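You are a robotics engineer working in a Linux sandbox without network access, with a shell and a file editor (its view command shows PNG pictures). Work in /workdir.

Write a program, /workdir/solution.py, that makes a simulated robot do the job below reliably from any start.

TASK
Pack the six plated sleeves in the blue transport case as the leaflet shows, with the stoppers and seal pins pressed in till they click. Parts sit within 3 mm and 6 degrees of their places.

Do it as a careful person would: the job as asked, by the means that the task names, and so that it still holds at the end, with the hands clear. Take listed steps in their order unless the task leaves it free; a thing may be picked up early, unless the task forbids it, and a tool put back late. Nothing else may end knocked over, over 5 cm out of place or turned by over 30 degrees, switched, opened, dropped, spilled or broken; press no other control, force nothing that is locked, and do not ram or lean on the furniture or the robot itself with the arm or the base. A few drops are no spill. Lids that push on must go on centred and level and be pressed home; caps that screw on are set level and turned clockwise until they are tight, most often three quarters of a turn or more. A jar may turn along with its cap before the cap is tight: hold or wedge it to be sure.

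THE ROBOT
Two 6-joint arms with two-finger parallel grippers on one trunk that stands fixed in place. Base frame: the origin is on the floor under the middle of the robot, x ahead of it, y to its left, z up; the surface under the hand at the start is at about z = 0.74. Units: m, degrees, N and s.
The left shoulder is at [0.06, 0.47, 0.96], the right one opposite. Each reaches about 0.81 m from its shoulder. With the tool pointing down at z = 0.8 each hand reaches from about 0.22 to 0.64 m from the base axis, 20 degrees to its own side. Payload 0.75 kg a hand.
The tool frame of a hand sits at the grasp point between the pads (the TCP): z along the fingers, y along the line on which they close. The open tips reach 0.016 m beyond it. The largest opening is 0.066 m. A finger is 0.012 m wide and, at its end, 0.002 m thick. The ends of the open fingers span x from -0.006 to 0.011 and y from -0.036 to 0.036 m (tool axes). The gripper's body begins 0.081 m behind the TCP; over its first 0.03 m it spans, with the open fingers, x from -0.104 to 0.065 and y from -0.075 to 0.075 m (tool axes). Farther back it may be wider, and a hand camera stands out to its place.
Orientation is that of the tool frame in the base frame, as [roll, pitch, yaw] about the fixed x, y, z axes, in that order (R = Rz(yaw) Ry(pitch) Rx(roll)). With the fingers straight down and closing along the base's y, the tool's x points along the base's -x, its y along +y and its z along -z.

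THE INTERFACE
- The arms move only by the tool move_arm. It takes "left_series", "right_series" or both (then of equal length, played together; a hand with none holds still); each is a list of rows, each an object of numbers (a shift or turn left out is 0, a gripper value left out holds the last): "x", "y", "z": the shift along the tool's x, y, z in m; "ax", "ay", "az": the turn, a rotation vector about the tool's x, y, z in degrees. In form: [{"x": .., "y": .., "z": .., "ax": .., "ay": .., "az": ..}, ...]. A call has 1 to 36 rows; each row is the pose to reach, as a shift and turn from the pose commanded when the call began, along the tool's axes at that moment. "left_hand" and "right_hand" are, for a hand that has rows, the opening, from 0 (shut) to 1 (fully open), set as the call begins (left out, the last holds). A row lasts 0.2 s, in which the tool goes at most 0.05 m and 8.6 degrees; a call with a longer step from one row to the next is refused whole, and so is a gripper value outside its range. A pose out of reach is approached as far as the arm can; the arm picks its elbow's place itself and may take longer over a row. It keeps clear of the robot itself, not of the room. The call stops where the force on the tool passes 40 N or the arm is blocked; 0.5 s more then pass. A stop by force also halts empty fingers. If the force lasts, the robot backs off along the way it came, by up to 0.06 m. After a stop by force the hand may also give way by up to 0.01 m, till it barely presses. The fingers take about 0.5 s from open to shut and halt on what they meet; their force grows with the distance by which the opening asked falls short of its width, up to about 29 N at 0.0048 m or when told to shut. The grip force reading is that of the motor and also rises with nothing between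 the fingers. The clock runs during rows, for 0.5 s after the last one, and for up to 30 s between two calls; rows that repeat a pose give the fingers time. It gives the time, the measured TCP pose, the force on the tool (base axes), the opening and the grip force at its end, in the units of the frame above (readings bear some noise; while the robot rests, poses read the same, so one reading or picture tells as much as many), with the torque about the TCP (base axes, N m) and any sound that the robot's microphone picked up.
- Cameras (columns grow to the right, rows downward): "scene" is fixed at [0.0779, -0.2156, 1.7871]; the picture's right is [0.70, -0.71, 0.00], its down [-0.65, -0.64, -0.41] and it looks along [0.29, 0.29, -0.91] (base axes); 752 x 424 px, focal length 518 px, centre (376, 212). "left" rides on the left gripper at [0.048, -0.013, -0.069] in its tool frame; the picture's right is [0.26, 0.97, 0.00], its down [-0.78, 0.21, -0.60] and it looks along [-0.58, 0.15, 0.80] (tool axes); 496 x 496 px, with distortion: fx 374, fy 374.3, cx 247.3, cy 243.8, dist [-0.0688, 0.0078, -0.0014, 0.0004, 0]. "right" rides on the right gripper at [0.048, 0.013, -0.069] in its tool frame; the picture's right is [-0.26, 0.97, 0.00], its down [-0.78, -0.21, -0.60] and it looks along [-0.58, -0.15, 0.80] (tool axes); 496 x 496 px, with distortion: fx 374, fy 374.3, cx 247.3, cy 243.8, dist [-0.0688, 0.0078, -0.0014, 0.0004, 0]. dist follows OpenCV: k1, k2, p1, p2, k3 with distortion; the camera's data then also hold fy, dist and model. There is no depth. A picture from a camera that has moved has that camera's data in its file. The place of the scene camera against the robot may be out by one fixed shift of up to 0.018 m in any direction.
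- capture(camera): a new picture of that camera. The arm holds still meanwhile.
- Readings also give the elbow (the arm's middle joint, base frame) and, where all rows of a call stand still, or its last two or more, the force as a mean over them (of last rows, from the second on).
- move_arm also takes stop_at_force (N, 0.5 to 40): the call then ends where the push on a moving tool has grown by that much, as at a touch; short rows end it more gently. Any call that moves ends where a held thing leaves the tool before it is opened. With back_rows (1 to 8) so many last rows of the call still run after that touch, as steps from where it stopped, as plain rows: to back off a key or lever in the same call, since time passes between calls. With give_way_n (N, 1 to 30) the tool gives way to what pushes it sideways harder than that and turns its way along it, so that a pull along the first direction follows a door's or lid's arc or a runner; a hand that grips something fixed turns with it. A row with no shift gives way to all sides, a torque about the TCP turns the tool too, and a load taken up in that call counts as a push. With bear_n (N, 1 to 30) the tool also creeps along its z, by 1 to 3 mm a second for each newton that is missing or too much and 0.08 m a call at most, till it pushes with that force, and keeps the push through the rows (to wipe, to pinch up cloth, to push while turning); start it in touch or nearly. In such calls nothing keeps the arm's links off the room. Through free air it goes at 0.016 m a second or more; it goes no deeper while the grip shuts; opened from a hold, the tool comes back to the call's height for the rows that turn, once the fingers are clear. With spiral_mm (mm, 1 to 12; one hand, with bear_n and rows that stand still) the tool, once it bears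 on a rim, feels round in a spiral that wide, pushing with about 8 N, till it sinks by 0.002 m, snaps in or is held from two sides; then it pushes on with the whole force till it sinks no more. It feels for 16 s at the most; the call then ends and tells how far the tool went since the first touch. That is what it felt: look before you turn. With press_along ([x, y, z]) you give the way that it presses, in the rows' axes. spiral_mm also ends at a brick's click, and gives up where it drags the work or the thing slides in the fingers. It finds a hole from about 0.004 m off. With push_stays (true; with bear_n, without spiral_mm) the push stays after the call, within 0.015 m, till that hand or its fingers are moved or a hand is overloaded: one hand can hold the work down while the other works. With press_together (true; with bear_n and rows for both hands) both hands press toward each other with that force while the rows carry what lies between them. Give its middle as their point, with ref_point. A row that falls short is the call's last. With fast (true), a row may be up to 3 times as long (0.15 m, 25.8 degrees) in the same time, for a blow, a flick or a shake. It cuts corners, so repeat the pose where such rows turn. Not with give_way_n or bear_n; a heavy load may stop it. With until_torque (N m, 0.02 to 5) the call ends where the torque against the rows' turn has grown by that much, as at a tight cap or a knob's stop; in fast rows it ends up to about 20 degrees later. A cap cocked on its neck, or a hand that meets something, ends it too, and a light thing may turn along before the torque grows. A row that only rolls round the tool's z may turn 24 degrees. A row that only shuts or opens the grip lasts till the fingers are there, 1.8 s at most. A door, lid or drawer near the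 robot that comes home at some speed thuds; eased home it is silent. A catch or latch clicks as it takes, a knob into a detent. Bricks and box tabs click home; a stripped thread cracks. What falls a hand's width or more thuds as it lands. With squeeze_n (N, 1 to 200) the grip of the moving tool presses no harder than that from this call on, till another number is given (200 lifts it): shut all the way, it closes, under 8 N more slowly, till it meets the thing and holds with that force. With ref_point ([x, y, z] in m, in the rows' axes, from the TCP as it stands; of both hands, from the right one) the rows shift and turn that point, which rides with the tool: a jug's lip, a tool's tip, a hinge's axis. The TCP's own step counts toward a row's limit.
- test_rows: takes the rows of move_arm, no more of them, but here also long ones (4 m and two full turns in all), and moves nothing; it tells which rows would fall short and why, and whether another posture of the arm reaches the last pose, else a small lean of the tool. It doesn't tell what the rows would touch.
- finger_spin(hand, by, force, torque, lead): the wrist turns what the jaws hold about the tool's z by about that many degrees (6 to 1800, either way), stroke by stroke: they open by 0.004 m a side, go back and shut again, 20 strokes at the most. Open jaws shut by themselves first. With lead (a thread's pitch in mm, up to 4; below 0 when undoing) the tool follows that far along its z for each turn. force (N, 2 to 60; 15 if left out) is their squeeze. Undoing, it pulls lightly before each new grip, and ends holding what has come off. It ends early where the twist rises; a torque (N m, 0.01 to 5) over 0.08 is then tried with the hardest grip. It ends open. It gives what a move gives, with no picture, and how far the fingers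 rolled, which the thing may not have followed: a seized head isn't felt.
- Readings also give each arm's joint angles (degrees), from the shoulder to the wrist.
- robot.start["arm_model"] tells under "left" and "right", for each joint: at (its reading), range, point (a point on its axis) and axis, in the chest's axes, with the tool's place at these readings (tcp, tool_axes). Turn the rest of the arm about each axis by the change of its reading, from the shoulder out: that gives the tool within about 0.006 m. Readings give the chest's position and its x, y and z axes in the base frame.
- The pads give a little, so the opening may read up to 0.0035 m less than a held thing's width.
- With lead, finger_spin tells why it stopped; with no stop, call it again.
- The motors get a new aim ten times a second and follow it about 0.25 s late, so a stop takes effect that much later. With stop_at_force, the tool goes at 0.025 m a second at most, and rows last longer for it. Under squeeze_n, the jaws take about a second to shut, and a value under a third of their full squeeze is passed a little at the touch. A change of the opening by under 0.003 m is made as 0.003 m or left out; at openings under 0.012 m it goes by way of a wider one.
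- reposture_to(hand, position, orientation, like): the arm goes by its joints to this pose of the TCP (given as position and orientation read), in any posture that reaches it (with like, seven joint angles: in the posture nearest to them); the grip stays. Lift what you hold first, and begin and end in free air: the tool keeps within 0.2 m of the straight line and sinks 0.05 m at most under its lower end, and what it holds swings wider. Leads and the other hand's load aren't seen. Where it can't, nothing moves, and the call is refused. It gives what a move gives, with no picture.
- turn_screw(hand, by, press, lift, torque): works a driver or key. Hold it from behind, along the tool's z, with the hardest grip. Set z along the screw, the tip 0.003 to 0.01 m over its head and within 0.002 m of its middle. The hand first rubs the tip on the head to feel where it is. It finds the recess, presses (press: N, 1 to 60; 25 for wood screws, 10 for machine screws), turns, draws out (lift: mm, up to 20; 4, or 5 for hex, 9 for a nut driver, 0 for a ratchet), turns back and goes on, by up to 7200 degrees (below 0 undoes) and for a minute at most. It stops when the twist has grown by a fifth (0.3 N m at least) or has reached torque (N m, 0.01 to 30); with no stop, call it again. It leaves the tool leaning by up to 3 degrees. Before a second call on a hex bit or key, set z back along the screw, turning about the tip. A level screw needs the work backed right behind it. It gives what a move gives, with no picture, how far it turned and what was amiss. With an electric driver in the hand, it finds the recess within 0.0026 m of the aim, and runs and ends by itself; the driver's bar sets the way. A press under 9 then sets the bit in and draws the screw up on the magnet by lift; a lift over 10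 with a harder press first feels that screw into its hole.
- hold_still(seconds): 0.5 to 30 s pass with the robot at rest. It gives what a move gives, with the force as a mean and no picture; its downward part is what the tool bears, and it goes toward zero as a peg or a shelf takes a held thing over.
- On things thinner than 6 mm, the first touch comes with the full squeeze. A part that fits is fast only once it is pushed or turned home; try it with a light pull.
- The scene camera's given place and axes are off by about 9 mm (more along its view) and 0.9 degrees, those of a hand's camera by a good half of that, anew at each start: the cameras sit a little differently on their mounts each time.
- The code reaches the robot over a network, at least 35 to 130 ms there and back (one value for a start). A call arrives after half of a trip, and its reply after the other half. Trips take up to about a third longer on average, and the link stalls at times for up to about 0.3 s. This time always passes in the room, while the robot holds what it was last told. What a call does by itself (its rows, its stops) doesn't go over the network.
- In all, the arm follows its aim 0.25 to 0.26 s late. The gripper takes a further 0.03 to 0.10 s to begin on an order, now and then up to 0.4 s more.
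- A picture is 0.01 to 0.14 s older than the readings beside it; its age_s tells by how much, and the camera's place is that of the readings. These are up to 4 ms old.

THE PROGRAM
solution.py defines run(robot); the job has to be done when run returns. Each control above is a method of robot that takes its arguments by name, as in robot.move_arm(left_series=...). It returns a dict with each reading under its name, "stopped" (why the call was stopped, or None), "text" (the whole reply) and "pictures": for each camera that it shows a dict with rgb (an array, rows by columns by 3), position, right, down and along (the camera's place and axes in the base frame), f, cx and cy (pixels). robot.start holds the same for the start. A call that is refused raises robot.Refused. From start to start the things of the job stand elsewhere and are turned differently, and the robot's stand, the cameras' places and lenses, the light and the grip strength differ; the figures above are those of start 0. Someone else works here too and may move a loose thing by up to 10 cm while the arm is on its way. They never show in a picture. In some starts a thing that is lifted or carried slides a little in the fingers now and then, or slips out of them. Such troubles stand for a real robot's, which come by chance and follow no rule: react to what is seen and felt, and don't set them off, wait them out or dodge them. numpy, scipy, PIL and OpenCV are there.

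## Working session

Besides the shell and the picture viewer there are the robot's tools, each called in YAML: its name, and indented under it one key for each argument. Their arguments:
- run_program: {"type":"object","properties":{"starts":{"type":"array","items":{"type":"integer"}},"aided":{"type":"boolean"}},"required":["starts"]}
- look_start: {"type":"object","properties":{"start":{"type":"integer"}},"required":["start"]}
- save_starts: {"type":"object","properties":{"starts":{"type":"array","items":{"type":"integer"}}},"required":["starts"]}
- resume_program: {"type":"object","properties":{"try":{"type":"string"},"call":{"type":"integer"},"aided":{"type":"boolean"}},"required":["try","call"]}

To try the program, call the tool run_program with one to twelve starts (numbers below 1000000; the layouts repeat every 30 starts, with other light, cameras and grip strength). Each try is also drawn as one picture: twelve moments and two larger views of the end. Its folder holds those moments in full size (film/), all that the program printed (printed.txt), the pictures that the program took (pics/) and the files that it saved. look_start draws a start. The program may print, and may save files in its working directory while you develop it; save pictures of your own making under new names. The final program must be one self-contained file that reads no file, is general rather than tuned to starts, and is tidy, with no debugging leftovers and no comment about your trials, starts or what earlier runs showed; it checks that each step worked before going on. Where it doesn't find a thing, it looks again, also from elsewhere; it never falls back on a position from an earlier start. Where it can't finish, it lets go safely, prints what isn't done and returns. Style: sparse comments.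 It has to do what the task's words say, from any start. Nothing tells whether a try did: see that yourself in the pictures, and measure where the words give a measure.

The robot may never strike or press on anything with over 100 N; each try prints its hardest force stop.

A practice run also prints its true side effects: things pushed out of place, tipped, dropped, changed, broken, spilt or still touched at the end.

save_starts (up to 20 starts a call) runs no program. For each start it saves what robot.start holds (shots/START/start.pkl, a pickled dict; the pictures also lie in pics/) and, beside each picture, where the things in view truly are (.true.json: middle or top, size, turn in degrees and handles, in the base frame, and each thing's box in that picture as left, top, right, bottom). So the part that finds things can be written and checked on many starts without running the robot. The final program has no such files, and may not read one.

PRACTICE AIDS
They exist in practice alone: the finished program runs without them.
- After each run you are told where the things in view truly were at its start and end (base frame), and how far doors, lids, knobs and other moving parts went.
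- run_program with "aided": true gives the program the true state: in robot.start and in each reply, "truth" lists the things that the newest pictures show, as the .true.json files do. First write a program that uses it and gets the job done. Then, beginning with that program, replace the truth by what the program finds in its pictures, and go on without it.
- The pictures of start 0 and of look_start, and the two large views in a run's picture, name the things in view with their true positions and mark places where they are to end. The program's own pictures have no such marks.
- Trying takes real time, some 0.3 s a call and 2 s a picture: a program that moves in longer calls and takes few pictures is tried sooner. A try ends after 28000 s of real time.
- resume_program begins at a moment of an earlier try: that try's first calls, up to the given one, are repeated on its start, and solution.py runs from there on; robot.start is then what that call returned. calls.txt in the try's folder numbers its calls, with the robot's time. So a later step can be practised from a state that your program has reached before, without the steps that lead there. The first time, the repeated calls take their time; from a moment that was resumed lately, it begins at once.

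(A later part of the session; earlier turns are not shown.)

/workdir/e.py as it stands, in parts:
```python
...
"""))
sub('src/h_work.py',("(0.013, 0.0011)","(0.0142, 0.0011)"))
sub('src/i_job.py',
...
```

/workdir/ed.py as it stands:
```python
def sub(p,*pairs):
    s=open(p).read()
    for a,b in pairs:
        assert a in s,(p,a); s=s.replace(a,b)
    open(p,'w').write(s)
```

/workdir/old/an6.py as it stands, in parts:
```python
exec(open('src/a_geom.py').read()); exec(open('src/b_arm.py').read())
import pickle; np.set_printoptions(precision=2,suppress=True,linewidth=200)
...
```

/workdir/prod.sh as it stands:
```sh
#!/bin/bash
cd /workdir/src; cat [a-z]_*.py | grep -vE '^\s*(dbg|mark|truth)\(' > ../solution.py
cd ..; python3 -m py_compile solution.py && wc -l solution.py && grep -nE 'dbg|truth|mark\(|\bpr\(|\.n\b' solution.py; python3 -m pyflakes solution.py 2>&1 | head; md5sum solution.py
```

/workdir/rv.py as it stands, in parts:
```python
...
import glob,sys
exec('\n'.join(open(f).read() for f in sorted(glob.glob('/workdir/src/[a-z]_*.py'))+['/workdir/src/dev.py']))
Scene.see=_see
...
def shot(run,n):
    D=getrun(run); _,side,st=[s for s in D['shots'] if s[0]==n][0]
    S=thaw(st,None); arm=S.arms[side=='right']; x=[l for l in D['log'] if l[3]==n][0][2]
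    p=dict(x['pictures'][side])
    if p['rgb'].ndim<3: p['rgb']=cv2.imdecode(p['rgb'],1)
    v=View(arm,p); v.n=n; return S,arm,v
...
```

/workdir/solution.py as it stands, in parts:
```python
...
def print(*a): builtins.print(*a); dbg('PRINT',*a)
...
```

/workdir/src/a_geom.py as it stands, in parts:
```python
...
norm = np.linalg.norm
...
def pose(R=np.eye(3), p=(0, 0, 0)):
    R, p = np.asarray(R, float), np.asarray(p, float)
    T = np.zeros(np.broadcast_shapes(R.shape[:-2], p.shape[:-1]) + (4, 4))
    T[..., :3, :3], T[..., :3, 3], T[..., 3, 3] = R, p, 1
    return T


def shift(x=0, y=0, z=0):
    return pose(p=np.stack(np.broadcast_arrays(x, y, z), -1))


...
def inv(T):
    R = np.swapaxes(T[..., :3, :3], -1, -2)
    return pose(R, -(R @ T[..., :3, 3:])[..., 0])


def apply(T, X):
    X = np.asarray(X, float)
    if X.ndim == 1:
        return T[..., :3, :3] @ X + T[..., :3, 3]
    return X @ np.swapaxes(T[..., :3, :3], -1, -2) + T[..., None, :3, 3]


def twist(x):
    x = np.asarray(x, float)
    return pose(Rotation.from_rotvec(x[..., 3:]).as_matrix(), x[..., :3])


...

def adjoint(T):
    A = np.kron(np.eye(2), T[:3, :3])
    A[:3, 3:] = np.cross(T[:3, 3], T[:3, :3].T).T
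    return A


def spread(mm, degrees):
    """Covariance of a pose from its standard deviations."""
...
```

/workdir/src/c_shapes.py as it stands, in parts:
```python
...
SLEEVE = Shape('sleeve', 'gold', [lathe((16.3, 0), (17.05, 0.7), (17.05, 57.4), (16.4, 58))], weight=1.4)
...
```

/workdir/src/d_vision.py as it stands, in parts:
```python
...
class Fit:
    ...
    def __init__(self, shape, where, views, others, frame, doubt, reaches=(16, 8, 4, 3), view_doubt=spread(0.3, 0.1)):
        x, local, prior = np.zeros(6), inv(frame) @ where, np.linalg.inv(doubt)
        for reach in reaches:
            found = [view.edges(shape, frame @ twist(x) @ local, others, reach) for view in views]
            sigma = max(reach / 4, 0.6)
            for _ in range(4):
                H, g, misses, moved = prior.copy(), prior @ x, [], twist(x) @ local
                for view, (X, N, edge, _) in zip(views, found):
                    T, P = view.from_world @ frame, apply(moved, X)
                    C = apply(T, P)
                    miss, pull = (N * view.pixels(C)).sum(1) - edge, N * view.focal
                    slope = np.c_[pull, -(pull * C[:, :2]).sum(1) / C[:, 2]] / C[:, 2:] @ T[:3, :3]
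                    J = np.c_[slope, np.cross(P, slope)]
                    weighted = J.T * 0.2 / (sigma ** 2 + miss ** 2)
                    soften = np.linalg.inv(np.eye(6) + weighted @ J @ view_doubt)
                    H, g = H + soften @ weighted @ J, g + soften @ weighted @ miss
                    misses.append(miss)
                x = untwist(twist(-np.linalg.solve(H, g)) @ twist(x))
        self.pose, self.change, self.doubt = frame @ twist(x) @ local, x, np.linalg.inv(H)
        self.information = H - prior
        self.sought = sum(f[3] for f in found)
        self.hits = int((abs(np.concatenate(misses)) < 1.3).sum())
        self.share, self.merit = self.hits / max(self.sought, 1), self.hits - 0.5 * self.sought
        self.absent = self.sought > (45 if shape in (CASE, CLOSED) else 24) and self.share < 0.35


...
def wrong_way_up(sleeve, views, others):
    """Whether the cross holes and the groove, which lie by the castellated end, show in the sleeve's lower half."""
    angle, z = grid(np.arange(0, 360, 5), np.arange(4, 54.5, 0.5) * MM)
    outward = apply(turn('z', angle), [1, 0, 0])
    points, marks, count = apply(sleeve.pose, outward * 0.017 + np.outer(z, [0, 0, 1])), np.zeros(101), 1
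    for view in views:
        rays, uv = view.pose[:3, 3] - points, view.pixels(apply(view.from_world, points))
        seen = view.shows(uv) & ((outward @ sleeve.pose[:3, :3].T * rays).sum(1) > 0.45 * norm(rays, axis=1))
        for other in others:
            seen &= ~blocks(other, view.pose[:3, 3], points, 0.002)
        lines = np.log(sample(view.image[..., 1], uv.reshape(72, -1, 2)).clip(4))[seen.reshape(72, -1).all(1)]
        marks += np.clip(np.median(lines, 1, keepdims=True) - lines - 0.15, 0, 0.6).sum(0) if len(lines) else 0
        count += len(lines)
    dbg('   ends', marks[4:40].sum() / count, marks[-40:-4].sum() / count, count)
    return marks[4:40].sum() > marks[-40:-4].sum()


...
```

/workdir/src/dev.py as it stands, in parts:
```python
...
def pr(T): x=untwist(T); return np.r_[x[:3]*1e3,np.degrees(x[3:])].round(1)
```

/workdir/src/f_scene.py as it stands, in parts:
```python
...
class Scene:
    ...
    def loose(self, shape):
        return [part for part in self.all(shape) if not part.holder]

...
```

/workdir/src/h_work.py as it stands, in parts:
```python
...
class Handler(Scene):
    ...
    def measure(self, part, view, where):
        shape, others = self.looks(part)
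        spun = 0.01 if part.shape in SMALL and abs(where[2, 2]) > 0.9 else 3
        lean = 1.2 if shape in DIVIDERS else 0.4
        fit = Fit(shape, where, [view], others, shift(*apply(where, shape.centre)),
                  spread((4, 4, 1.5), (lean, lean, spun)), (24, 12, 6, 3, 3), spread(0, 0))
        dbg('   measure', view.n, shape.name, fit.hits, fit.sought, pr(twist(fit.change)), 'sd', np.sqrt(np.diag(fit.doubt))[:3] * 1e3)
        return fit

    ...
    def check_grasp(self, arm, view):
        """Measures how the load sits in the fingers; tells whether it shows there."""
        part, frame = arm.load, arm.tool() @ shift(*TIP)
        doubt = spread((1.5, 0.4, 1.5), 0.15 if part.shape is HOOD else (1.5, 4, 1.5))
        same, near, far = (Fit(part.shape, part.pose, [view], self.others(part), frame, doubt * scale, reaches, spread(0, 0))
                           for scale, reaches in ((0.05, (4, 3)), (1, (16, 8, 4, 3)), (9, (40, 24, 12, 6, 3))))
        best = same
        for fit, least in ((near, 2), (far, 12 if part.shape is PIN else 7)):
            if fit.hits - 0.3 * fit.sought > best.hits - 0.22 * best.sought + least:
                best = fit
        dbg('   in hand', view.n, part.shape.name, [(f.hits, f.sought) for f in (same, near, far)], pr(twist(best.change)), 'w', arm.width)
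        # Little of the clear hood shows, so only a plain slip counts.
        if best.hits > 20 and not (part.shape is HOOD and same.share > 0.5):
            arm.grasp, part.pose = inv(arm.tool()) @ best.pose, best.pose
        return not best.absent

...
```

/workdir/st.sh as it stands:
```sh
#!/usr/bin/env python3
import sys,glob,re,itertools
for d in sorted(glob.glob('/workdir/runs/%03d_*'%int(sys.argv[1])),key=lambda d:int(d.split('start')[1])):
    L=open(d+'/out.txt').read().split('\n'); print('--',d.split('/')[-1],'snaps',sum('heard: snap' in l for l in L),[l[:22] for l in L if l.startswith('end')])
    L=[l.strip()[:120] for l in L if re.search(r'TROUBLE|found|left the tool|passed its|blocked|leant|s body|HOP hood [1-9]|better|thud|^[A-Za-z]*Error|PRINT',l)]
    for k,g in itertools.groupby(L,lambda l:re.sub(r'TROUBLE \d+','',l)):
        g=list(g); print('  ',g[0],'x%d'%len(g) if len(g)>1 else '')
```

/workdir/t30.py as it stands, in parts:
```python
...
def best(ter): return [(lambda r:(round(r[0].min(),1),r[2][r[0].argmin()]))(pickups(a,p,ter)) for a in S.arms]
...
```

```bash
cd /workdir && ./prod.sh && python3 - <<'EOF'
import ast,re,collections
s=open('solution.py').read(); t=ast.parse(s)
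names=collections.Counter(re.findall(r'[A-Za-z_]\w*',s))
for n in ast.walk(t):
    if isinstance(n,(ast.FunctionDef,ast.ClassDef)) and names[n.name]<2: print('unused def',n.name)
    if isinstance(n,ast.Name) and isinstance(n.ctx,ast.Store) and names[n.id]<2: print('unused name',n.id)
    if isinstance(n,ast.Attribute) and isinstance(n.ctx,ast.Store) and names[n.attr]<2: print('unused attr',n.attr)
for f in ast.walk(t):
    if isinstance(f,ast.FunctionDef):
        loads={n.id for n in ast.walk(f) if isinstance(n,ast.Name) and isinstance(n.ctx,ast.Load)}
        for n in ast.walk(f):
            if isinstance(n,ast.Name) and isinstance(n.ctx,ast.Store) and n.id not in loads and n.id!='_': print('unused local',f.name,n.id)
        for a in f.args.args:
            if a.arg not in loads and a.arg not in('self','_'): print('unused arg',f.name,a.arg)
attrs=collections.Counter(n.attr for n in ast.walk(t) if isinstance(n,ast.Attribute) and isinstance(n.ctx,ast.Load))
print({n.attr for n in ast.walk(t) if isinstance(n,ast.Attribute) and isinstance(n.ctx,ast.Store) and not attrs[n.attr]})
print('longest',sorted(map(len,s.split('\n')))[-10:], sum(len(l)>130 for l in s.split('\n')))
EOF
grep -n '#' solution.py | cut -c1-170
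```

```text
2014 solution.py
python3.13: No module named pyflakes
5abdd1f2eef5a861e88e203c7480612d  solution.py
unused def adjoint
unused attr change
unused local wrong_way_up count
unused local wrong_way_up count
{'change'}
longest [138, 138, 140, 141, 141, 141, 143, 144, 144, 145] 20
36:# ---------------------------------------------------------------- geometry
120:# ---------------------------------------------------------------- arms
247:            # In a stretched arm, the friction of a quick shoulder reads as a blow.
284:        # A slight roll before the end makes the controller take even the smallest step.
377:# ---------------------------------------------------------------- shapes (given in mm)
490:# ---------------------------------------------------------------- pictures
653:            # Glare burns the plating out to white.
778:# ---------------------------------------------------------------- calibration
821:# ---------------------------------------------------------------- free space
904:# ---------------------------------------------------------------- knowing the table
1176:# ---------------------------------------------------------------- grasps and moves
1221:    # Seen end-on, a pin hides its shank: such grasps are the last resort.
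1269:        # Held off its centre of gravity, a lying sleeve would swing in the fingers.
1352:# ---------------------------------------------------------------- handling parts
1411:        # Little of the clear hood shows, so only a plain slip counts.
1449:        # The pads centre the part between them and square it up; the rest of the offset stays.
1494:                # It has turned in the fingers.
1571:        # Once between its guides, a divider that binds is pushed on; pulled back, it would lift the case.
1596:            # A push drifts away from the shoulder.
1625:# ---------------------------------------------------------------- arranging the table
1873:# ---------------------------------------------------------------- the job
```

```bash
cd /workdir && python3 - <<'EOF'
from ed import sub
sub('src/a_geom.py',('''def adjoint(T):
    A = np.kron(np.eye(2), T[:3, :3])
    A[:3, 3:] = np.cross(T[:3, 3], T[:3, :3].T).T
    return A


''',''))
sub('src/d_vision.py',("self.pose, self.change, self.doubt = frame @ twist(x) @ local, x, np.linalg.inv(H)","self.pose, self.doubt = frame @ twist(x) @ local, np.linalg.inv(H)"),
("points, marks, count = apply(sleeve.pose, outward * 0.017 + np.outer(z, [0, 0, 1])), np.zeros(101), 1","points, marks = apply(sleeve.pose, outward * 0.017 + np.outer(z, [0, 0, 1])), np.zeros(101)"),
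("        count += len(lines)\n",""),
("marks[4:40].sum() / count, marks[-40:-4].sum() / count, count)","marks[4:40].sum(), marks[-40:-4].sum())"))
sub('src/h_work.py',("pr(twist(fit.change))","chg(fit, where, shift(*apply(where, shape.centre)))"),("pr(twist(best.change))","chg(best, part.pose, frame)"))
open('src/dev.py','a').write("def chg(fit,where,frame): return pr(inv(frame)@fit.pose@inv(where)@frame)\n")
EOF
grep -n 'change' src/*.py; ./mk.sh e10; python3 - <<'EOF'
import sys
sys.argv=['x']
from rv import *
S,arm,v=shot('39_85',268) if 0 else shot('37_79',415)
p=min(S.loose(SLEEVE),key=lambda p:norm(p.centre-v.pose[:3,3])); S.measure(p,v,p.pose)
S,arm,v=shot('38_76',944); S.check_grasp(arm,v); print(wrong_way_up(p,[v],[]))
EOF
```

```text
   measure 415 sleeve 37 81 [-0.7  0.1 -1.9  0.1  0.   0. ] sd [0.28 0.4  0.94]
   in hand 944 seal pin [(18, 29), (28, 34), (29, 34)] [-0.   0.1 -0.3 -0.2 -4.1 -0.5] w 0.0165
   ends 0.0 0.0
False
```

run_program:
  starts: [91,92,93,94,95,96,97,98]

```text
start 91: the program ran to its end; ended at 1849 s after 953 calls; force stops 0; side effects: none; picture: runs/040_start91/film.png
truly, at the start (base frame, m): transport case middle [0.589, -0.048, 0.76], turned -86.0 degrees; long divider middle [0.602, 0.24, 0.765], turned -91.0 degrees; short divider middle [0.532, 0.241, 0.765], turned -91.0 degrees; short divider middle [0.567, 0.24, 0.765], turned -91.0 degrees; plated sleeve middle [0.348, 0.205, 0.769], turned 65.0 degrees; plated sleeve middle [0.473, 0.182, 0.769], turned -63.0 degrees; plated sleeve middle [0.285, 0.054, 0.769], turned 151.0 degrees; plated sleeve middle [0.627, 0.101, 0.769], turned 78.0 degrees; plated sleeve middle [0.47, 0.342, 0.769], turned 121.0 degrees; plated sleeve middle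 [0.43, -0.02, 0.769], turned 166.0 degrees; clear hood middle [0.581, -0.313, 0.784], turned 118.0 degrees; green stopper middle [0.431, -0.111, 0.753], turned 166.0 degrees; green stopper middle [0.362, -0.375, 0.753], turned 130.0 degrees; green stopper middle [0.319, -0.174, 0.753], turned 98.0 degrees; green stopper middle [0.428, -0.27, 0.753], turned 112.0 degrees; green stopper middle [0.498, -0.116, 0.753], turned -173.0 degrees
truly, at the end (base frame, m): transport case middle [0.438, 0.099, 0.76], turned -60.0 degrees; long divider middle [0.438, 0.099, 0.761], turned -60.0 degrees; short divider middle [0.427, 0.118, 0.761], turned 30.0 degrees; short divider middle [0.449, 0.079, 0.761], turned 30.0 degrees; plated sleeve middle [0.419, 0.089, 0.773], turned 54.0 degrees; plated sleeve middle [0.441, 0.049, 0.773], turned -137.0 degrees; plated sleeve middle [0.436, 0.148, 0.773], turned -161.0 degrees; plated sleeve middle [0.397, 0.126, 0.773], turned 90.0 degrees; plated sleeve middle [0.481, 0.072, 0.773], turned -140.0 degrees; clear hood middle [0.438, 0.099, 0.804], turned -60.0 degrees; green stopper middle [0.419, 0.089, 0.805], turned 101.0 degrees; green stopper middle [0.436, 0.148, 0.805], turned 110.0 degrees; green stopper middle [0.481, 0.072, 0.805], turned -18.0 degrees; green stopper middle [0.457, 0.109, 0.805], turned -99.0 degrees; green stopper middle [0.441, 0.049, 0.805], turned -176.0 degrees; green stopper middle [0.397, 0.126, 0.805], turned 95.0 degrees
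The case is packed and sealed.

start 92: the program ran to its end; ended at 1609 s after 835 calls; force stops 0; side effects: none; picture: runs/040_start92/film.png
truly, at the start (base frame, m): transport case middle [0.506, 0.115, 0.76], turned -39.0 degrees; long divider middle [0.6, 0.33, 0.765], turned -90.0 degrees; short divider middle [0.53, 0.33, 0.765], turned -90.0 degrees; short divider middle [0.565, 0.33, 0.765], turned -90.0 degrees; plated sleeve middle [0.385, 0.364, 0.769], turned -162.0 degrees; plated sleeve middle [0.477, 0.447, 0.769], turned 125.0 degrees; plated sleeve middle [0.462, 0.339, 0.769], turned -37.0 degrees; plated sleeve middle [0.653, 0.285, 0.769], turned -134.0 degrees; plated sleeve middle [0.394, 0.268, 0.769], turned 170.0 degrees; plated sleeve middle [0.302, 0.196, 0.769], turned -127.0 degrees; clear hood middle [0.613, -0.231, 0.784], turned -128.0 degrees; green stopper middle [0.621, -0.038, 0.753], turned 11.0 degrees; green stopper middle [0.404, -0.092, 0.753], turned 174.0 degrees; green stopper middle [0.369, -0.04, 0.753], turned 158.0 degrees; green stopper middle [0.546, -0.072, 0.753], turned -157.0 degrees; green stopper middle [0.659, 0.077, 0.753], turned 29.0 degrees
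truly, at the end (base frame, m): transport case middle [0.448, 0.097, 0.76], turned -90.0 degrees; long divider middle [0.448, 0.097, 0.761], turned -90.0 degrees; short divider middle [0.448, 0.119, 0.761], turned 0.0 degrees; short divider middle [0.448, 0.075, 0.761], turned 0.0 degrees; plated sleeve middle [0.426, 0.141, 0.773], turned 156.0 degrees; plated sleeve middle [0.424, 0.096, 0.773], turned 129.0 degrees; plated sleeve middle [0.469, 0.143, 0.773], turned -57.0 degrees; plated sleeve middle [0.471, 0.051, 0.773], turned -166.0 degrees; plated sleeve middle [0.425, 0.051, 0.773], turned 150.0 degrees; plated sleeve middle [0.471, 0.097, 0.773], turned -112.0 degrees; clear hood middle [0.448, 0.098, 0.804], turned -90.0 degrees; green stopper middle [0.471, 0.097, 0.805], turned 45.0 degrees; green stopper middle [0.471, 0.051, 0.805], turned 171.0 degrees; green stopper middle [0.469, 0.143, 0.805], turned 173.0 degrees; green stopper middle [0.425, 0.051, 0.805], turned -146.0 degrees; green stopper middle [0.426, 0.141, 0.805], turned -60.0 degrees
The case is packed and sealed.

start 93: the program ran to its end; ended at 1660 s after 891 calls; force stops 0; side effects: none; picture: runs/040_start93/film.png
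truly, at the start (base frame, m): transport case middle [0.556, 0.004, 0.76], turned 85.0 degrees; long divider middle [0.629, 0.224, 0.765], turned -90.0 degrees; short divider middle [0.559, 0.224, 0.765], turned -90.0 degrees; short divider middle [0.594, 0.224, 0.765], turned -90.0 degrees; plated sleeve middle [0.418, 0.354, 0.769], turned -48.0 degrees; plated sleeve middle [0.484, 0.393, 0.769], turned 42.0 degrees; plated sleeve middle [0.337, 0.264, 0.769], turned 115.0 degrees; plated sleeve middle [0.437, 0.092, 0.769], turned 10.0 degrees; plated sleeve middle [0.444, 0.271, 0.769], turned 144.0 degrees; plated sleeve middle [0.391, 0.167, 0.769], turned -166.0 degrees; clear hood middle [0.646, -0.305, 0.784], turned 159.0 degrees; green stopper middle [0.336, 0.177, 0.753], turned 109.0 degrees; green stopper middle [0.568, -0.158, 0.753], turned -133.0 degrees; green stopper middle [0.468, -0.144, 0.753], turned 111.0 degrees; green stopper middle [0.368, -0.153, 0.753], turned 147.0 degrees; green stopper middle [0.473, -0.252, 0.753], turned 157.0 degrees
truly, at the end (base frame, m): transport case middle [0.463, -0.016, 0.76], turned 75.0 degrees; long divider middle [0.463, -0.016, 0.761], turned -105.0 degrees; short divider middle [0.469, 0.006, 0.761], turned -15.0 degrees; short divider middle [0.457, -0.037, 0.761], turned -15.0 degrees; plated sleeve middle [0.473, -0.065, 0.773], turned 173.0 degrees; plated sleeve middle [0.429, -0.054, 0.773], turned 24.0 degrees; plated sleeve middle [0.484, -0.021, 0.773], turned 16.0 degrees; plated sleeve middle [0.451, 0.034, 0.773], turned 9.0 degrees; plated sleeve middle [0.495, 0.021, 0.773], turned 153.0 degrees; plated sleeve middle [0.441, -0.01, 0.773], turned -178.0 degrees; clear hood middle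 [0.463, -0.015, 0.804], turned -105.0 degrees; green stopper middle [0.451, 0.034, 0.805], turned 75.0 degrees; green stopper middle [0.473, -0.065, 0.805], turned -118.0 degrees; green stopper middle [0.441, -0.01, 0.805], turned 116.0 degrees; green stopper middle [0.484, -0.021, 0.805], turned -165.0 degrees; green stopper middle [0.429, -0.054, 0.805], turned 179.0 degrees
The case is packed and sealed.

start 94: the program ran to its end; ended at 1689 s after 874 calls; force stops 0; side effects: none; picture: runs/040_start94/film.png
truly, at the start (base frame, m): transport case middle [0.512, -0.071, 0.76], turned -168.0 degrees; long divider middle [0.582, 0.214, 0.765], turned -108.0 degrees; short divider middle [0.516, 0.235, 0.765], turned -108.0 degrees; short divider middle [0.549, 0.224, 0.765], turned -108.0 degrees; plated sleeve middle [0.421, 0.183, 0.769], turned -74.0 degrees; plated sleeve middle [0.583, 0.09, 0.769], turned 105.0 degrees; plated sleeve middle [0.342, 0.208, 0.769], turned 20.0 degrees; plated sleeve middle [0.29, -0.02, 0.769], turned 78.0 degrees; plated sleeve middle [0.407, 0.125, 0.769], turned -18.0 degrees; plated sleeve middle [0.381, 0.279, 0.769], turned 103.0 degrees; clear hood middle [0.669, -0.318, 0.784], turned 25.0 degrees; green stopper middle [0.306, 0.142, 0.753], turned -83.0 degrees; green stopper middle [0.357, -0.129, 0.753], turned -84.0 degrees; green stopper middle [0.379, -0.27, 0.753], turned 117.0 degrees; green stopper middle [0.497, -0.228, 0.753], turned -51.0 degrees; green stopper middle [0.394, -0.2, 0.753], turned -5.0 degrees
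truly, at the end (base frame, m): transport case middle [0.449, 0.014, 0.76], turned -91.0 degrees; long divider middle [0.449, 0.014, 0.761], turned -91.0 degrees; short divider middle [0.449, 0.037, 0.761], turned -1.0 degrees; short divider middle [0.449, -0.008, 0.761], turned -1.0 degrees; plated sleeve middle [0.472, 0.057, 0.773], turned -59.0 degrees; plated sleeve middle [0.426, -0.031, 0.773], turned 70.0 degrees; plated sleeve middle [0.471, 0.014, 0.773], turned 12.0 degrees; plated sleeve middle [0.428, 0.059, 0.773], turned 92.0 degrees; plated sleeve middle [0.427, 0.015, 0.773], turned -31.0 degrees; plated sleeve middle [0.471, -0.031, 0.773], turned 1.0 degrees; clear hood middle [0.449, 0.014, 0.804], turned 89.0 degrees; green stopper middle [0.428, 0.059, 0.805], turned -99.0 degrees; green stopper middle [0.427, 0.015, 0.805], turned -116.0 degrees; green stopper middle [0.472, 0.057, 0.805], turned 16.0 degrees; green stopper middle [0.426, -0.031, 0.805], turned -37.0 degrees; green stopper middle [0.471, 0.014, 0.805], turned -86.0 degrees
The case is packed and sealed.

start 95: the program ran to its end; ended at 1819 s after 937 calls; force stops 0; side effects: none; picture: runs/040_start95/film.png
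truly, at the start (base frame, m): transport case middle [0.545, 0.001, 0.76], turned 88.0 degrees; long divider middle [0.582, 0.306, 0.765], turned -96.0 degrees; short divider middle [0.513, 0.313, 0.765], turned -96.0 degrees; short divider middle [0.548, 0.309, 0.765], turned -96.0 degrees; plated sleeve middle [0.407, 0.173, 0.769], turned -162.0 degrees; plated sleeve middle [0.566, 0.447, 0.769], turned 8.0 degrees; plated sleeve middle [0.307, 0.354, 0.769], turned 99.0 degrees; plated sleeve middle [0.608, 0.168, 0.769], turned 10.0 degrees; plated sleeve middle [0.474, 0.164, 0.769], turned 74.0 degrees; plated sleeve middle [0.29, 0.165, 0.769], turned 174.0 degrees; clear hood middle [0.57, -0.24, 0.784], turned -90.0 degrees; green stopper middle [0.352, -0.206, 0.753], turned 113.0 degrees; green stopper middle [0.293, -0.187, 0.753], turned -22.0 degrees; green stopper middle [0.388, -0.062, 0.753], turned -80.0 degrees; green stopper middle [0.486, -0.338, 0.753], turned 96.0 degrees; green stopper middle [0.31, -0.3, 0.753], turned -116.0 degrees
truly, at the end (base frame, m): transport case middle [0.475, 0.037, 0.76], turned 60.0 degrees; long divider middle [0.475, 0.037, 0.761], turned -120.0 degrees; short divider middle [0.464, 0.018, 0.761], turned -30.0 degrees; short divider middle [0.486, 0.057, 0.761], turned -30.0 degrees; plated sleeve middle [0.478, 0.087, 0.773], turned -162.0 degrees; plated sleeve middle [0.432, 0.01, 0.773], turned -39.0 degrees; plated sleeve middle [0.494, 0.026, 0.773], turned -153.0 degrees; plated sleeve middle [0.471, -0.013, 0.773], turned -14.0 degrees; plated sleeve middle [0.516, 0.064, 0.773], turned 67.0 degrees; plated sleeve middle [0.455, 0.048, 0.773], turned 156.0 degrees; clear hood middle [0.475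, 0.038, 0.804], turned -120.0 degrees; green stopper middle [0.455, 0.048, 0.805], turned 13.0 degrees; green stopper middle [0.494, 0.026, 0.805], turned -137.0 degrees; green stopper middle [0.432, 0.01, 0.805], turned -77.0 degrees; green stopper middle [0.471, -0.013, 0.805], turned 83.0 degrees; green stopper middle [0.516, 0.064, 0.805], turned 82.0 degrees
The case is packed and sealed.

start 96: the program ran to its end; ended at 2154 s after 1052 calls; force stops 0; side effects: none; picture: runs/040_start96/film.png
truly, at the start (base frame, m): transport case middle [0.556, 0.001, 0.76], turned -92.0 degrees; long divider middle [0.658, 0.224, 0.765], turned -95.0 degrees; short divider middle [0.588, 0.23, 0.765], turned -95.0 degrees; short divider middle [0.623, 0.227, 0.765], turned -95.0 degrees; plated sleeve middle [0.518, 0.158, 0.769], turned -126.0 degrees; plated sleeve middle [0.648, -0.038, 0.769], turned -18.0 degrees; plated sleeve middle [0.624, 0.343, 0.769], turned -112.0 degrees; plated sleeve middle [0.412, -0.13, 0.769], turned -37.0 degrees; plated sleeve middle [0.342, -0.067, 0.769], turned -168.0 degrees; plated sleeve middle [0.648, 0.102, 0.769], turned -156.0 degrees; clear hood middle [0.542, -0.358, 0.784], turned 117.0 degrees; green stopper middle [0.534, -0.192, 0.753], turned 106.0 degrees; green stopper middle [0.41, -0.318, 0.753], turned 176.0 degrees; green stopper middle [0.33, -0.157, 0.753], turned 161.0 degrees; green stopper middle [0.726, -0.291, 0.753], turned -46.0 degrees; green stopper middle [0.446, 0.153, 0.753], turned -148.0 degrees
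truly, at the end (base frame, m): transport case middle [0.54, 0.015, 0.76], turned -90.0 degrees; long divider middle [0.54, 0.015, 0.761], turned -89.0 degrees; short divider middle [0.54, 0.037, 0.761], turned 1.0 degrees; short divider middle [0.541, -0.008, 0.761], turned 1.0 degrees; plated sleeve middle [0.516, 0.014, 0.773], turned -128.0 degrees; plated sleeve middle [0.562, 0.015, 0.773], turned -172.0 degrees; plated sleeve middle [0.516, 0.061, 0.773], turned -133.0 degrees; plated sleeve middle [0.563, -0.03, 0.773], turned -139.0 degrees; plated sleeve middle [0.518, -0.03, 0.773], turned 164.0 degrees; plated sleeve middle [0.562, 0.061, 0.773], turned -144.0 degrees; clear hood middle [0.54, 0.015, 0.804], turned -89.0 degrees; green stopper middle [0.518, -0.03, 0.805], turned 136.0 degrees; green stopper middle [0.563, -0.03, 0.805], turned -62.0 degrees; green stopper middle [0.562, 0.061, 0.805], turned -168.0 degrees; green stopper middle [0.562, 0.015, 0.805], turned -16.0 degrees; green stopper middle [0.516, 0.061, 0.805], turned -178.0 degrees
The case is packed and sealed.

start 97: the program ran to its end; ended at 1821 s after 948 calls; force stops 0; side effects: none; picture: runs/040_start97/film.png
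truly, at the start (base frame, m): transport case middle [0.498, 0.08, 0.76], turned 85.0 degrees; long divider middle [0.618, 0.357, 0.765], turned -97.0 degrees; short divider middle [0.548, 0.366, 0.765], turned -97.0 degrees; short divider middle [0.583, 0.361, 0.765], turned -97.0 degrees; plated sleeve middle [0.411, 0.287, 0.769], turned -82.0 degrees; plated sleeve middle [0.603, 0.22, 0.769], turned 131.0 degrees; plated sleeve middle [0.303, 0.322, 0.769], turned 169.0 degrees; plated sleeve middle [0.333, 0.257, 0.769], turned -135.0 degrees; plated sleeve middle [0.476, 0.346, 0.769], turned -146.0 degrees; plated sleeve middle [0.629, 0.492, 0.769], turned 75.0 degrees; clear hood middle [0.615, -0.213, 0.784], turned -52.0 degrees; green stopper middle [0.347, -0.021, 0.753], turned -166.0 degrees; green stopper middle [0.431, -0.248, 0.753], turned -1.0 degrees; green stopper middle [0.462, -0.067, 0.753], turned 79.0 degrees; green stopper middle [0.423, -0.169, 0.753], turned 120.0 degrees; green stopper middle [0.599, 0.084, 0.753], turned 23.0 degrees
truly, at the end (base frame, m): transport case middle [0.503, 0.077, 0.76], turned 86.0 degrees; long divider middle [0.503, 0.077, 0.761], turned -94.0 degrees; short divider middle [0.505, 0.1, 0.761], turned -4.0 degrees; short divider middle [0.502, 0.055, 0.761], turned -4.0 degrees; plated sleeve middle [0.484, 0.123, 0.773], turned -95.0 degrees; plated sleeve middle [0.477, 0.034, 0.773], turned 98.0 degrees; plated sleeve middle [0.525, 0.076, 0.773], turned -138.0 degrees; plated sleeve middle [0.523, 0.031, 0.773], turned -62.0 degrees; plated sleeve middle [0.48, 0.079, 0.773], turned -178.0 degrees; plated sleeve middle [0.529, 0.12, 0.773], turned 44.0 degrees; clear hood middle [0.504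, 0.078, 0.804], turned 86.0 degrees; green stopper middle [0.48, 0.079, 0.805], turned -151.0 degrees; green stopper middle [0.529, 0.12, 0.805], turned 43.0 degrees; green stopper middle [0.477, 0.034, 0.805], turned 53.0 degrees; green stopper middle [0.523, 0.031, 0.805], turned -133.0 degrees; green stopper middle [0.525, 0.076, 0.805], turned 32.0 degrees
The case is packed and sealed.

start 98: the program ran to its end; ended at 1741 s after 912 calls; force stops 0; side effects: none; picture: runs/040_start98/film.png
truly, at the start (base frame, m): transport case middle [0.462, -0.029, 0.76], turned 104.0 degrees; long divider middle [0.609, 0.227, 0.765], turned -82.0 degrees; short divider middle [0.54, 0.217, 0.765], turned -82.0 degrees; short divider middle [0.574, 0.222, 0.765], turned -82.0 degrees; plated sleeve middle [0.574, 0.006, 0.769], turned -73.0 degrees; plated sleeve middle [0.354, 0.391, 0.769], turned 157.0 degrees; plated sleeve middle [0.436, 0.147, 0.769], turned -84.0 degrees; plated sleeve middle [0.412, 0.31, 0.769], turned -164.0 degrees; plated sleeve middle [0.423, 0.241, 0.769], turned -96.0 degrees; plated sleeve middle [0.295, 0.276, 0.769], turned -64.0 degrees; clear hood middle [0.568, -0.297, 0.784], turned -94.0 degrees; green stopper middle [0.4, -0.185, 0.753], turned -101.0 degrees; green stopper middle [0.597, -0.091, 0.753], turned -2.0 degrees; green stopper middle [0.352, -0.11, 0.753], turned -9.0 degrees; green stopper middle [0.293, -0.079, 0.753], turned -28.0 degrees; green stopper middle [0.347, -0.31, 0.753], turned -22.0 degrees
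truly, at the end (base frame, m): transport case middle [0.395, 0.055, 0.76], turned 135.0 degrees; long divider middle [0.395, 0.055, 0.761], turned -45.0 degrees; short divider middle [0.379, 0.071, 0.761], turned -135.0 degrees; plated sleeve middle [0.411, 0.007, 0.773], turned -23.0 degrees; plated sleeve middle [0.379, 0.039, 0.773], turned 86.0 degrees; plated sleeve middle [0.442, 0.04, 0.773], turned -88.0 degrees; plated sleeve middle [0.41, 0.071, 0.773], turned 174.0 degrees; plated sleeve middle [0.378, 0.103, 0.773], turned -145.0 degrees; plated sleeve middle [0.347, 0.071, 0.773], turned -81.0 degrees; clear hood middle [0.395, 0.055, 0.804], turned -45.0 degrees; green stopper middle [0.379, 0.039, 0.805], turned -54.0 degrees; green stopper middle [0.442, 0.04, 0.805], turned 19.0 degrees; green stopper middle [0.411, 0.007, 0.805], turned 23.0 degrees; green stopper middle [0.347, 0.071, 0.805], turned 12.0 degrees; green stopper middle [0.41, 0.071, 0.805], turned 116.0 degrees; green stopper middle [0.378, 0.103, 0.805], turned 53.0 degrees
The case is packed and sealed.
```

```bash
cd /workdir; ./st.sh 40 | grep -v better; for d in runs/040*; do echo $d $(grep -E 'HOP (stopper|seal)' $d/out.txt | awk '{printf "%s ", $NF}'); done
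```

```text
-- 040_start91 snaps 8 ['end real 2256 cpu 52 [']
   PRINT The case is packed and sealed. 
-- 040_start92 snaps 8 ['end real 2055 cpu 52 [']
   PRINT The case is packed and sealed. 
-- 040_start93 snaps 8 ['end real 1975 cpu 44 [']
   PRINT The case is packed and sealed. 
-- 040_start94 snaps 8 ['end real 1996 cpu 47 [']
   TROUBLE 251 the short divider does not slide in 
   TROUBLE 471 lost sight of the sleeve 
   PRINT The case is packed and sealed. 
-- 040_start95 snaps 8 ['end real 2304 cpu 51 [']
   [call 327] stopped in row 13 (left hand): the held thing left the tool; the commanded pose is now the measured one [] 
   TROUBLE 327 the sleeve slipped from the hand 
   TROUBLE 469 lost sight of the sleeve 
   PRINT The case is packed and sealed. 
-- 040_start96 snaps 8 ['end real 2515 cpu 61 [']
   TROUBLE 330 lost sight of the sleeve 
   [call 528] stopped in row 7 (left hand): the held thing left the tool; the commanded pose is now the measured one [] 
   TROUBLE 528 the sleeve slipped from the hand 
   PRINT The case is packed and sealed. 
-- 040_start97 snaps 8 ['end real 2272 cpu 55 [']
   PRINT The case is packed and sealed. 
-- 040_start98 snaps 8 ['end real 2100 cpu 52 [']
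   TROUBLE 328 lost sight of the sleeve 
   PRINT The case is packed and sealed. 
runs/040_start91 2.3 1.9 1.7 1.8 1.7 1.8 9.8 12.0
runs/040_start92 2.9 1.7 1.7 1.9 2.7 2.6 11.7 6.0
runs/040_start93 2.7 1.4 2.1 2.0 2.5 1.9 10.0 11.3
runs/040_start94 1.5 2.4 1.6 2.0 1.7 1.7 10.0 11.3
runs/040_start95 1.5 1.9 2.8 1.7 1.5 1.3 13.5 12.7
runs/040_start96 1.9 2.0 2.8 2.3 2.8 2.5 9.6 10.3
runs/040_start97 7.5 2.2 2.8 1.0 1.7 8.8 2.6 2.2 10.6 11.1
runs/040_start98 0.8 2.1 2.6 2.5 1.9 2.2 9.6 11.7
```

```bash
cd /workdir && for d in runs/039* runs/040*; do grep -A40 'TROUBLE.*lost sight' $d/out.txt | grep -E 'sought' | sed -E 's/np.float64//g; s/array//g' | cut -c1-200 | sed "s|^|${d:5} |"; grep -B2 'TROUBLE.*lost sight' $d/out.txt | grep measure | cut -c1-60; done; grep -B22 -A16 'TROUBLE 251' runs/040_start94/out.txt | cut -c1-140
```

```text
039_start85    sought sleeve [0.63 0.23 0.77] -> [(([ 0.62, -0.04,  0.77]), (0.02121377495223301)), (([0.72, 0.42, 0.77]), (0.005953553722950656)), (([0.62, 0.18, 0.77]), (0.006683655519922778))]
   measure 349 sleeve 0 115 [0. 0. 0. 0. 0. 0.] sd [4.  4.  
039_start86    sought stopper [0.39 0.04 0.75] -> [(([0.43, 0.06, 0.75]), (0.004596204766166301)), (([ 0.37, -0.11,  0.75]), (0.009697750733857162)), (([0.64, 0.18, 0.75]), (0.00895811737421968)), (([ 0.63, -0.01
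039_start89    sought case [ 0.51 -0.15  0.76] -> [(([ 0.57, -0.12,  0.76]), (0.0))]
   measure 127 case 9 323 [ 1.2 -0.8  0.1 -0.  -0.   0.2] sd
039_start90    sought stopper [0.28 0.06 0.75] -> [(([ 0.48, -0.17,  0.75]), (0.005814812691500701)), (([ 0.29, -0.08,  0.75]), (0.009220669221168988)), (([ 0.6 , -0.23,  0.75]), (0.008871499850313625)), (([0.26,
   measure 501 stopper 0 73 [0. 0. 0. 0. 0. 0.] sd [4.  4.  
040_start94    sought sleeve [0.38 0.28 0.77] -> [(([0.34, 0.37, 0.77]), (0.02131653814934383))]
   measure 471 sleeve 0 114 [-0.  0. -0.  0.  0.  0.] sd [4.
040_start95    sought sleeve [0.31 0.35 0.77] -> [(([0.28, 0.26, 0.77]), (0.04263959680584006))]
040_start96    sought sleeve [ 0.34 -0.06  0.77] -> [(([0.52, 0.16, 0.77]), (0.02486898452035839)), (([ 0.41, -0.13,  0.77]), (0.023096708451212998)), (([0.65, 0.11, 0.77]), (0.02686103501092549)), (([ 0.65, -0.0
   measure 330 sleeve 15 115 [-1.3  1.3  0.4 -0.  -0.1 -0. ]
040_start98    sought sleeve [0.44 0.14 0.77] -> [(([0.43, 0.24, 0.77]), (0.026132431646672657)), (([0.36, 0.39, 0.77]), (0.08597215043308429)), (([0.58, 0.  , 0.77]), (0.018010603926393295)), (([0.5 , 0.13, 0.77
   measure 328 sleeve 9 112 [ 2.7  4.4  0.3 -0.   0.   0. ] 
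  rack effort 0.6092431458073996
  workload 8.60059748703991 [] 0
== call 226 t 611.1 real 626 short divider
   left [0.51 0.24 0.77] goal 1 cost 4.8 skew 0 grasp [-20.   0.  24.] tilt 10
   measure 228 short divider 111 118 [-0.6  0.8 -0.3  0.1 -0.5  0.2] sd [0.18 1.34 1.19]
   measure 230 short divider 136 138 [ 0.2 -0.2 -0.2  0.1 -0.4  0. ] sd [0.15 1.06 1.1 ]
    settle 3 [ 0.12 -0.08 -3.47  0.06  0.17  0.2 ]
    settle 1 [-0.16  0.14 -0.56 -0.04 -0.1   0.16]
   gripped 0.0019 [-0.2  0.2 -0.4  0.1 -0.1  0. ] q [-20.24  41.71  79.95 -14.92  56.43  92.56]
   in hand 239 short divider [(63, 70), (64, 72), (64, 72)] [ 0.2 -0.1  0.2  0.3 -0.1 -0.1] w 0.0019
== call 239 t 630.3 real 645 short divider
   left [0.51 0.24 0.79] goal 1 cost 4.2 skew 0 grasp [-20.   0.  24.] tilt 10
   in hand 241 short divider [(29, 34), (28, 34), (28, 31)] [0.2 0.  0.  0.1 0.  0.1] w 0.0019
   measure 241 case 320 326 [-0.2 -2.5  0.3 -0.3  1.1  0.1] sd [0.07 0.14 0.18]
   off [-0.5  1.9 -0.3 -0.2 -1.   0.1]
    settle 4 [-0.58 -0.3   1.47  0.81  0.86  0.23]
    bring [-0.8  0.8 -1.   0.1  0.3  0.2] Fz 1.0
    bring [-1.5  0.3 -1.6 -0.2  0.   0.3] Fz 1.5
    bring [ 0.6 -0.4 -1.5 -0.2  0.2  0.2] Fz -3.3
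    settle 2 [ 0.29  0.56  0.78  0.11 -0.38 -0.34]
    lower [ 1.14 -1.59 31.76] Fz 6.4
== call 251 t 651.4 real 672 short divider
TROUBLE 251 the short divider does not slide in
== call 252 t 654.5 real 676 short divider
   left [0.44 0.04 0.81] goal 1 cost 4.2 skew 0 grasp [-20.   0.  24.] tilt 10
   in hand 254 short divider [(26, 31), (26, 31), (24, 29)] [ 0.1 -0.   0.   0.1  0.   0. ] w 0.0019
   measure 254 case 317 328 [ 1.8  0.4  0.2 -0.3  1.  -0.8] sd [0.07 0.14 0.17]
   off [-1.3  0.7  0.4  0.3 -1.   1. ]
    settle 1 [-0.2  -0.02 -0.26  0.42  0.5  -0.04]
    bring [ 0.3  0.8 -0.   0.1 -0.1  0.2] Fz 1.7
    bring [-1.7 -1.3 -1.  -0.1 -0.1  0.3] Fz 0.6
    bring [-0.2 -1.  -1.2 -0.2  0.3 -0.1] Fz -3.4
    settle 2 [ 0.73 -1.28  1.22 -0.2  -0.47 -0.17]
    lower [ 0.26 -0.27 29.37] Fz 2.1
    lower [ 0.64 -0.4  26.26] Fz 3.3
    lower [ 0.69 -0.53 23.37] Fz 3.6
    lower [ 0.31 -0.37 20.24] Fz 4.0
    lower [-0.11 -0.23 15.93] Fz 2.7
    lower [-0.56 -0.17 12.34] Fz 3.2
```

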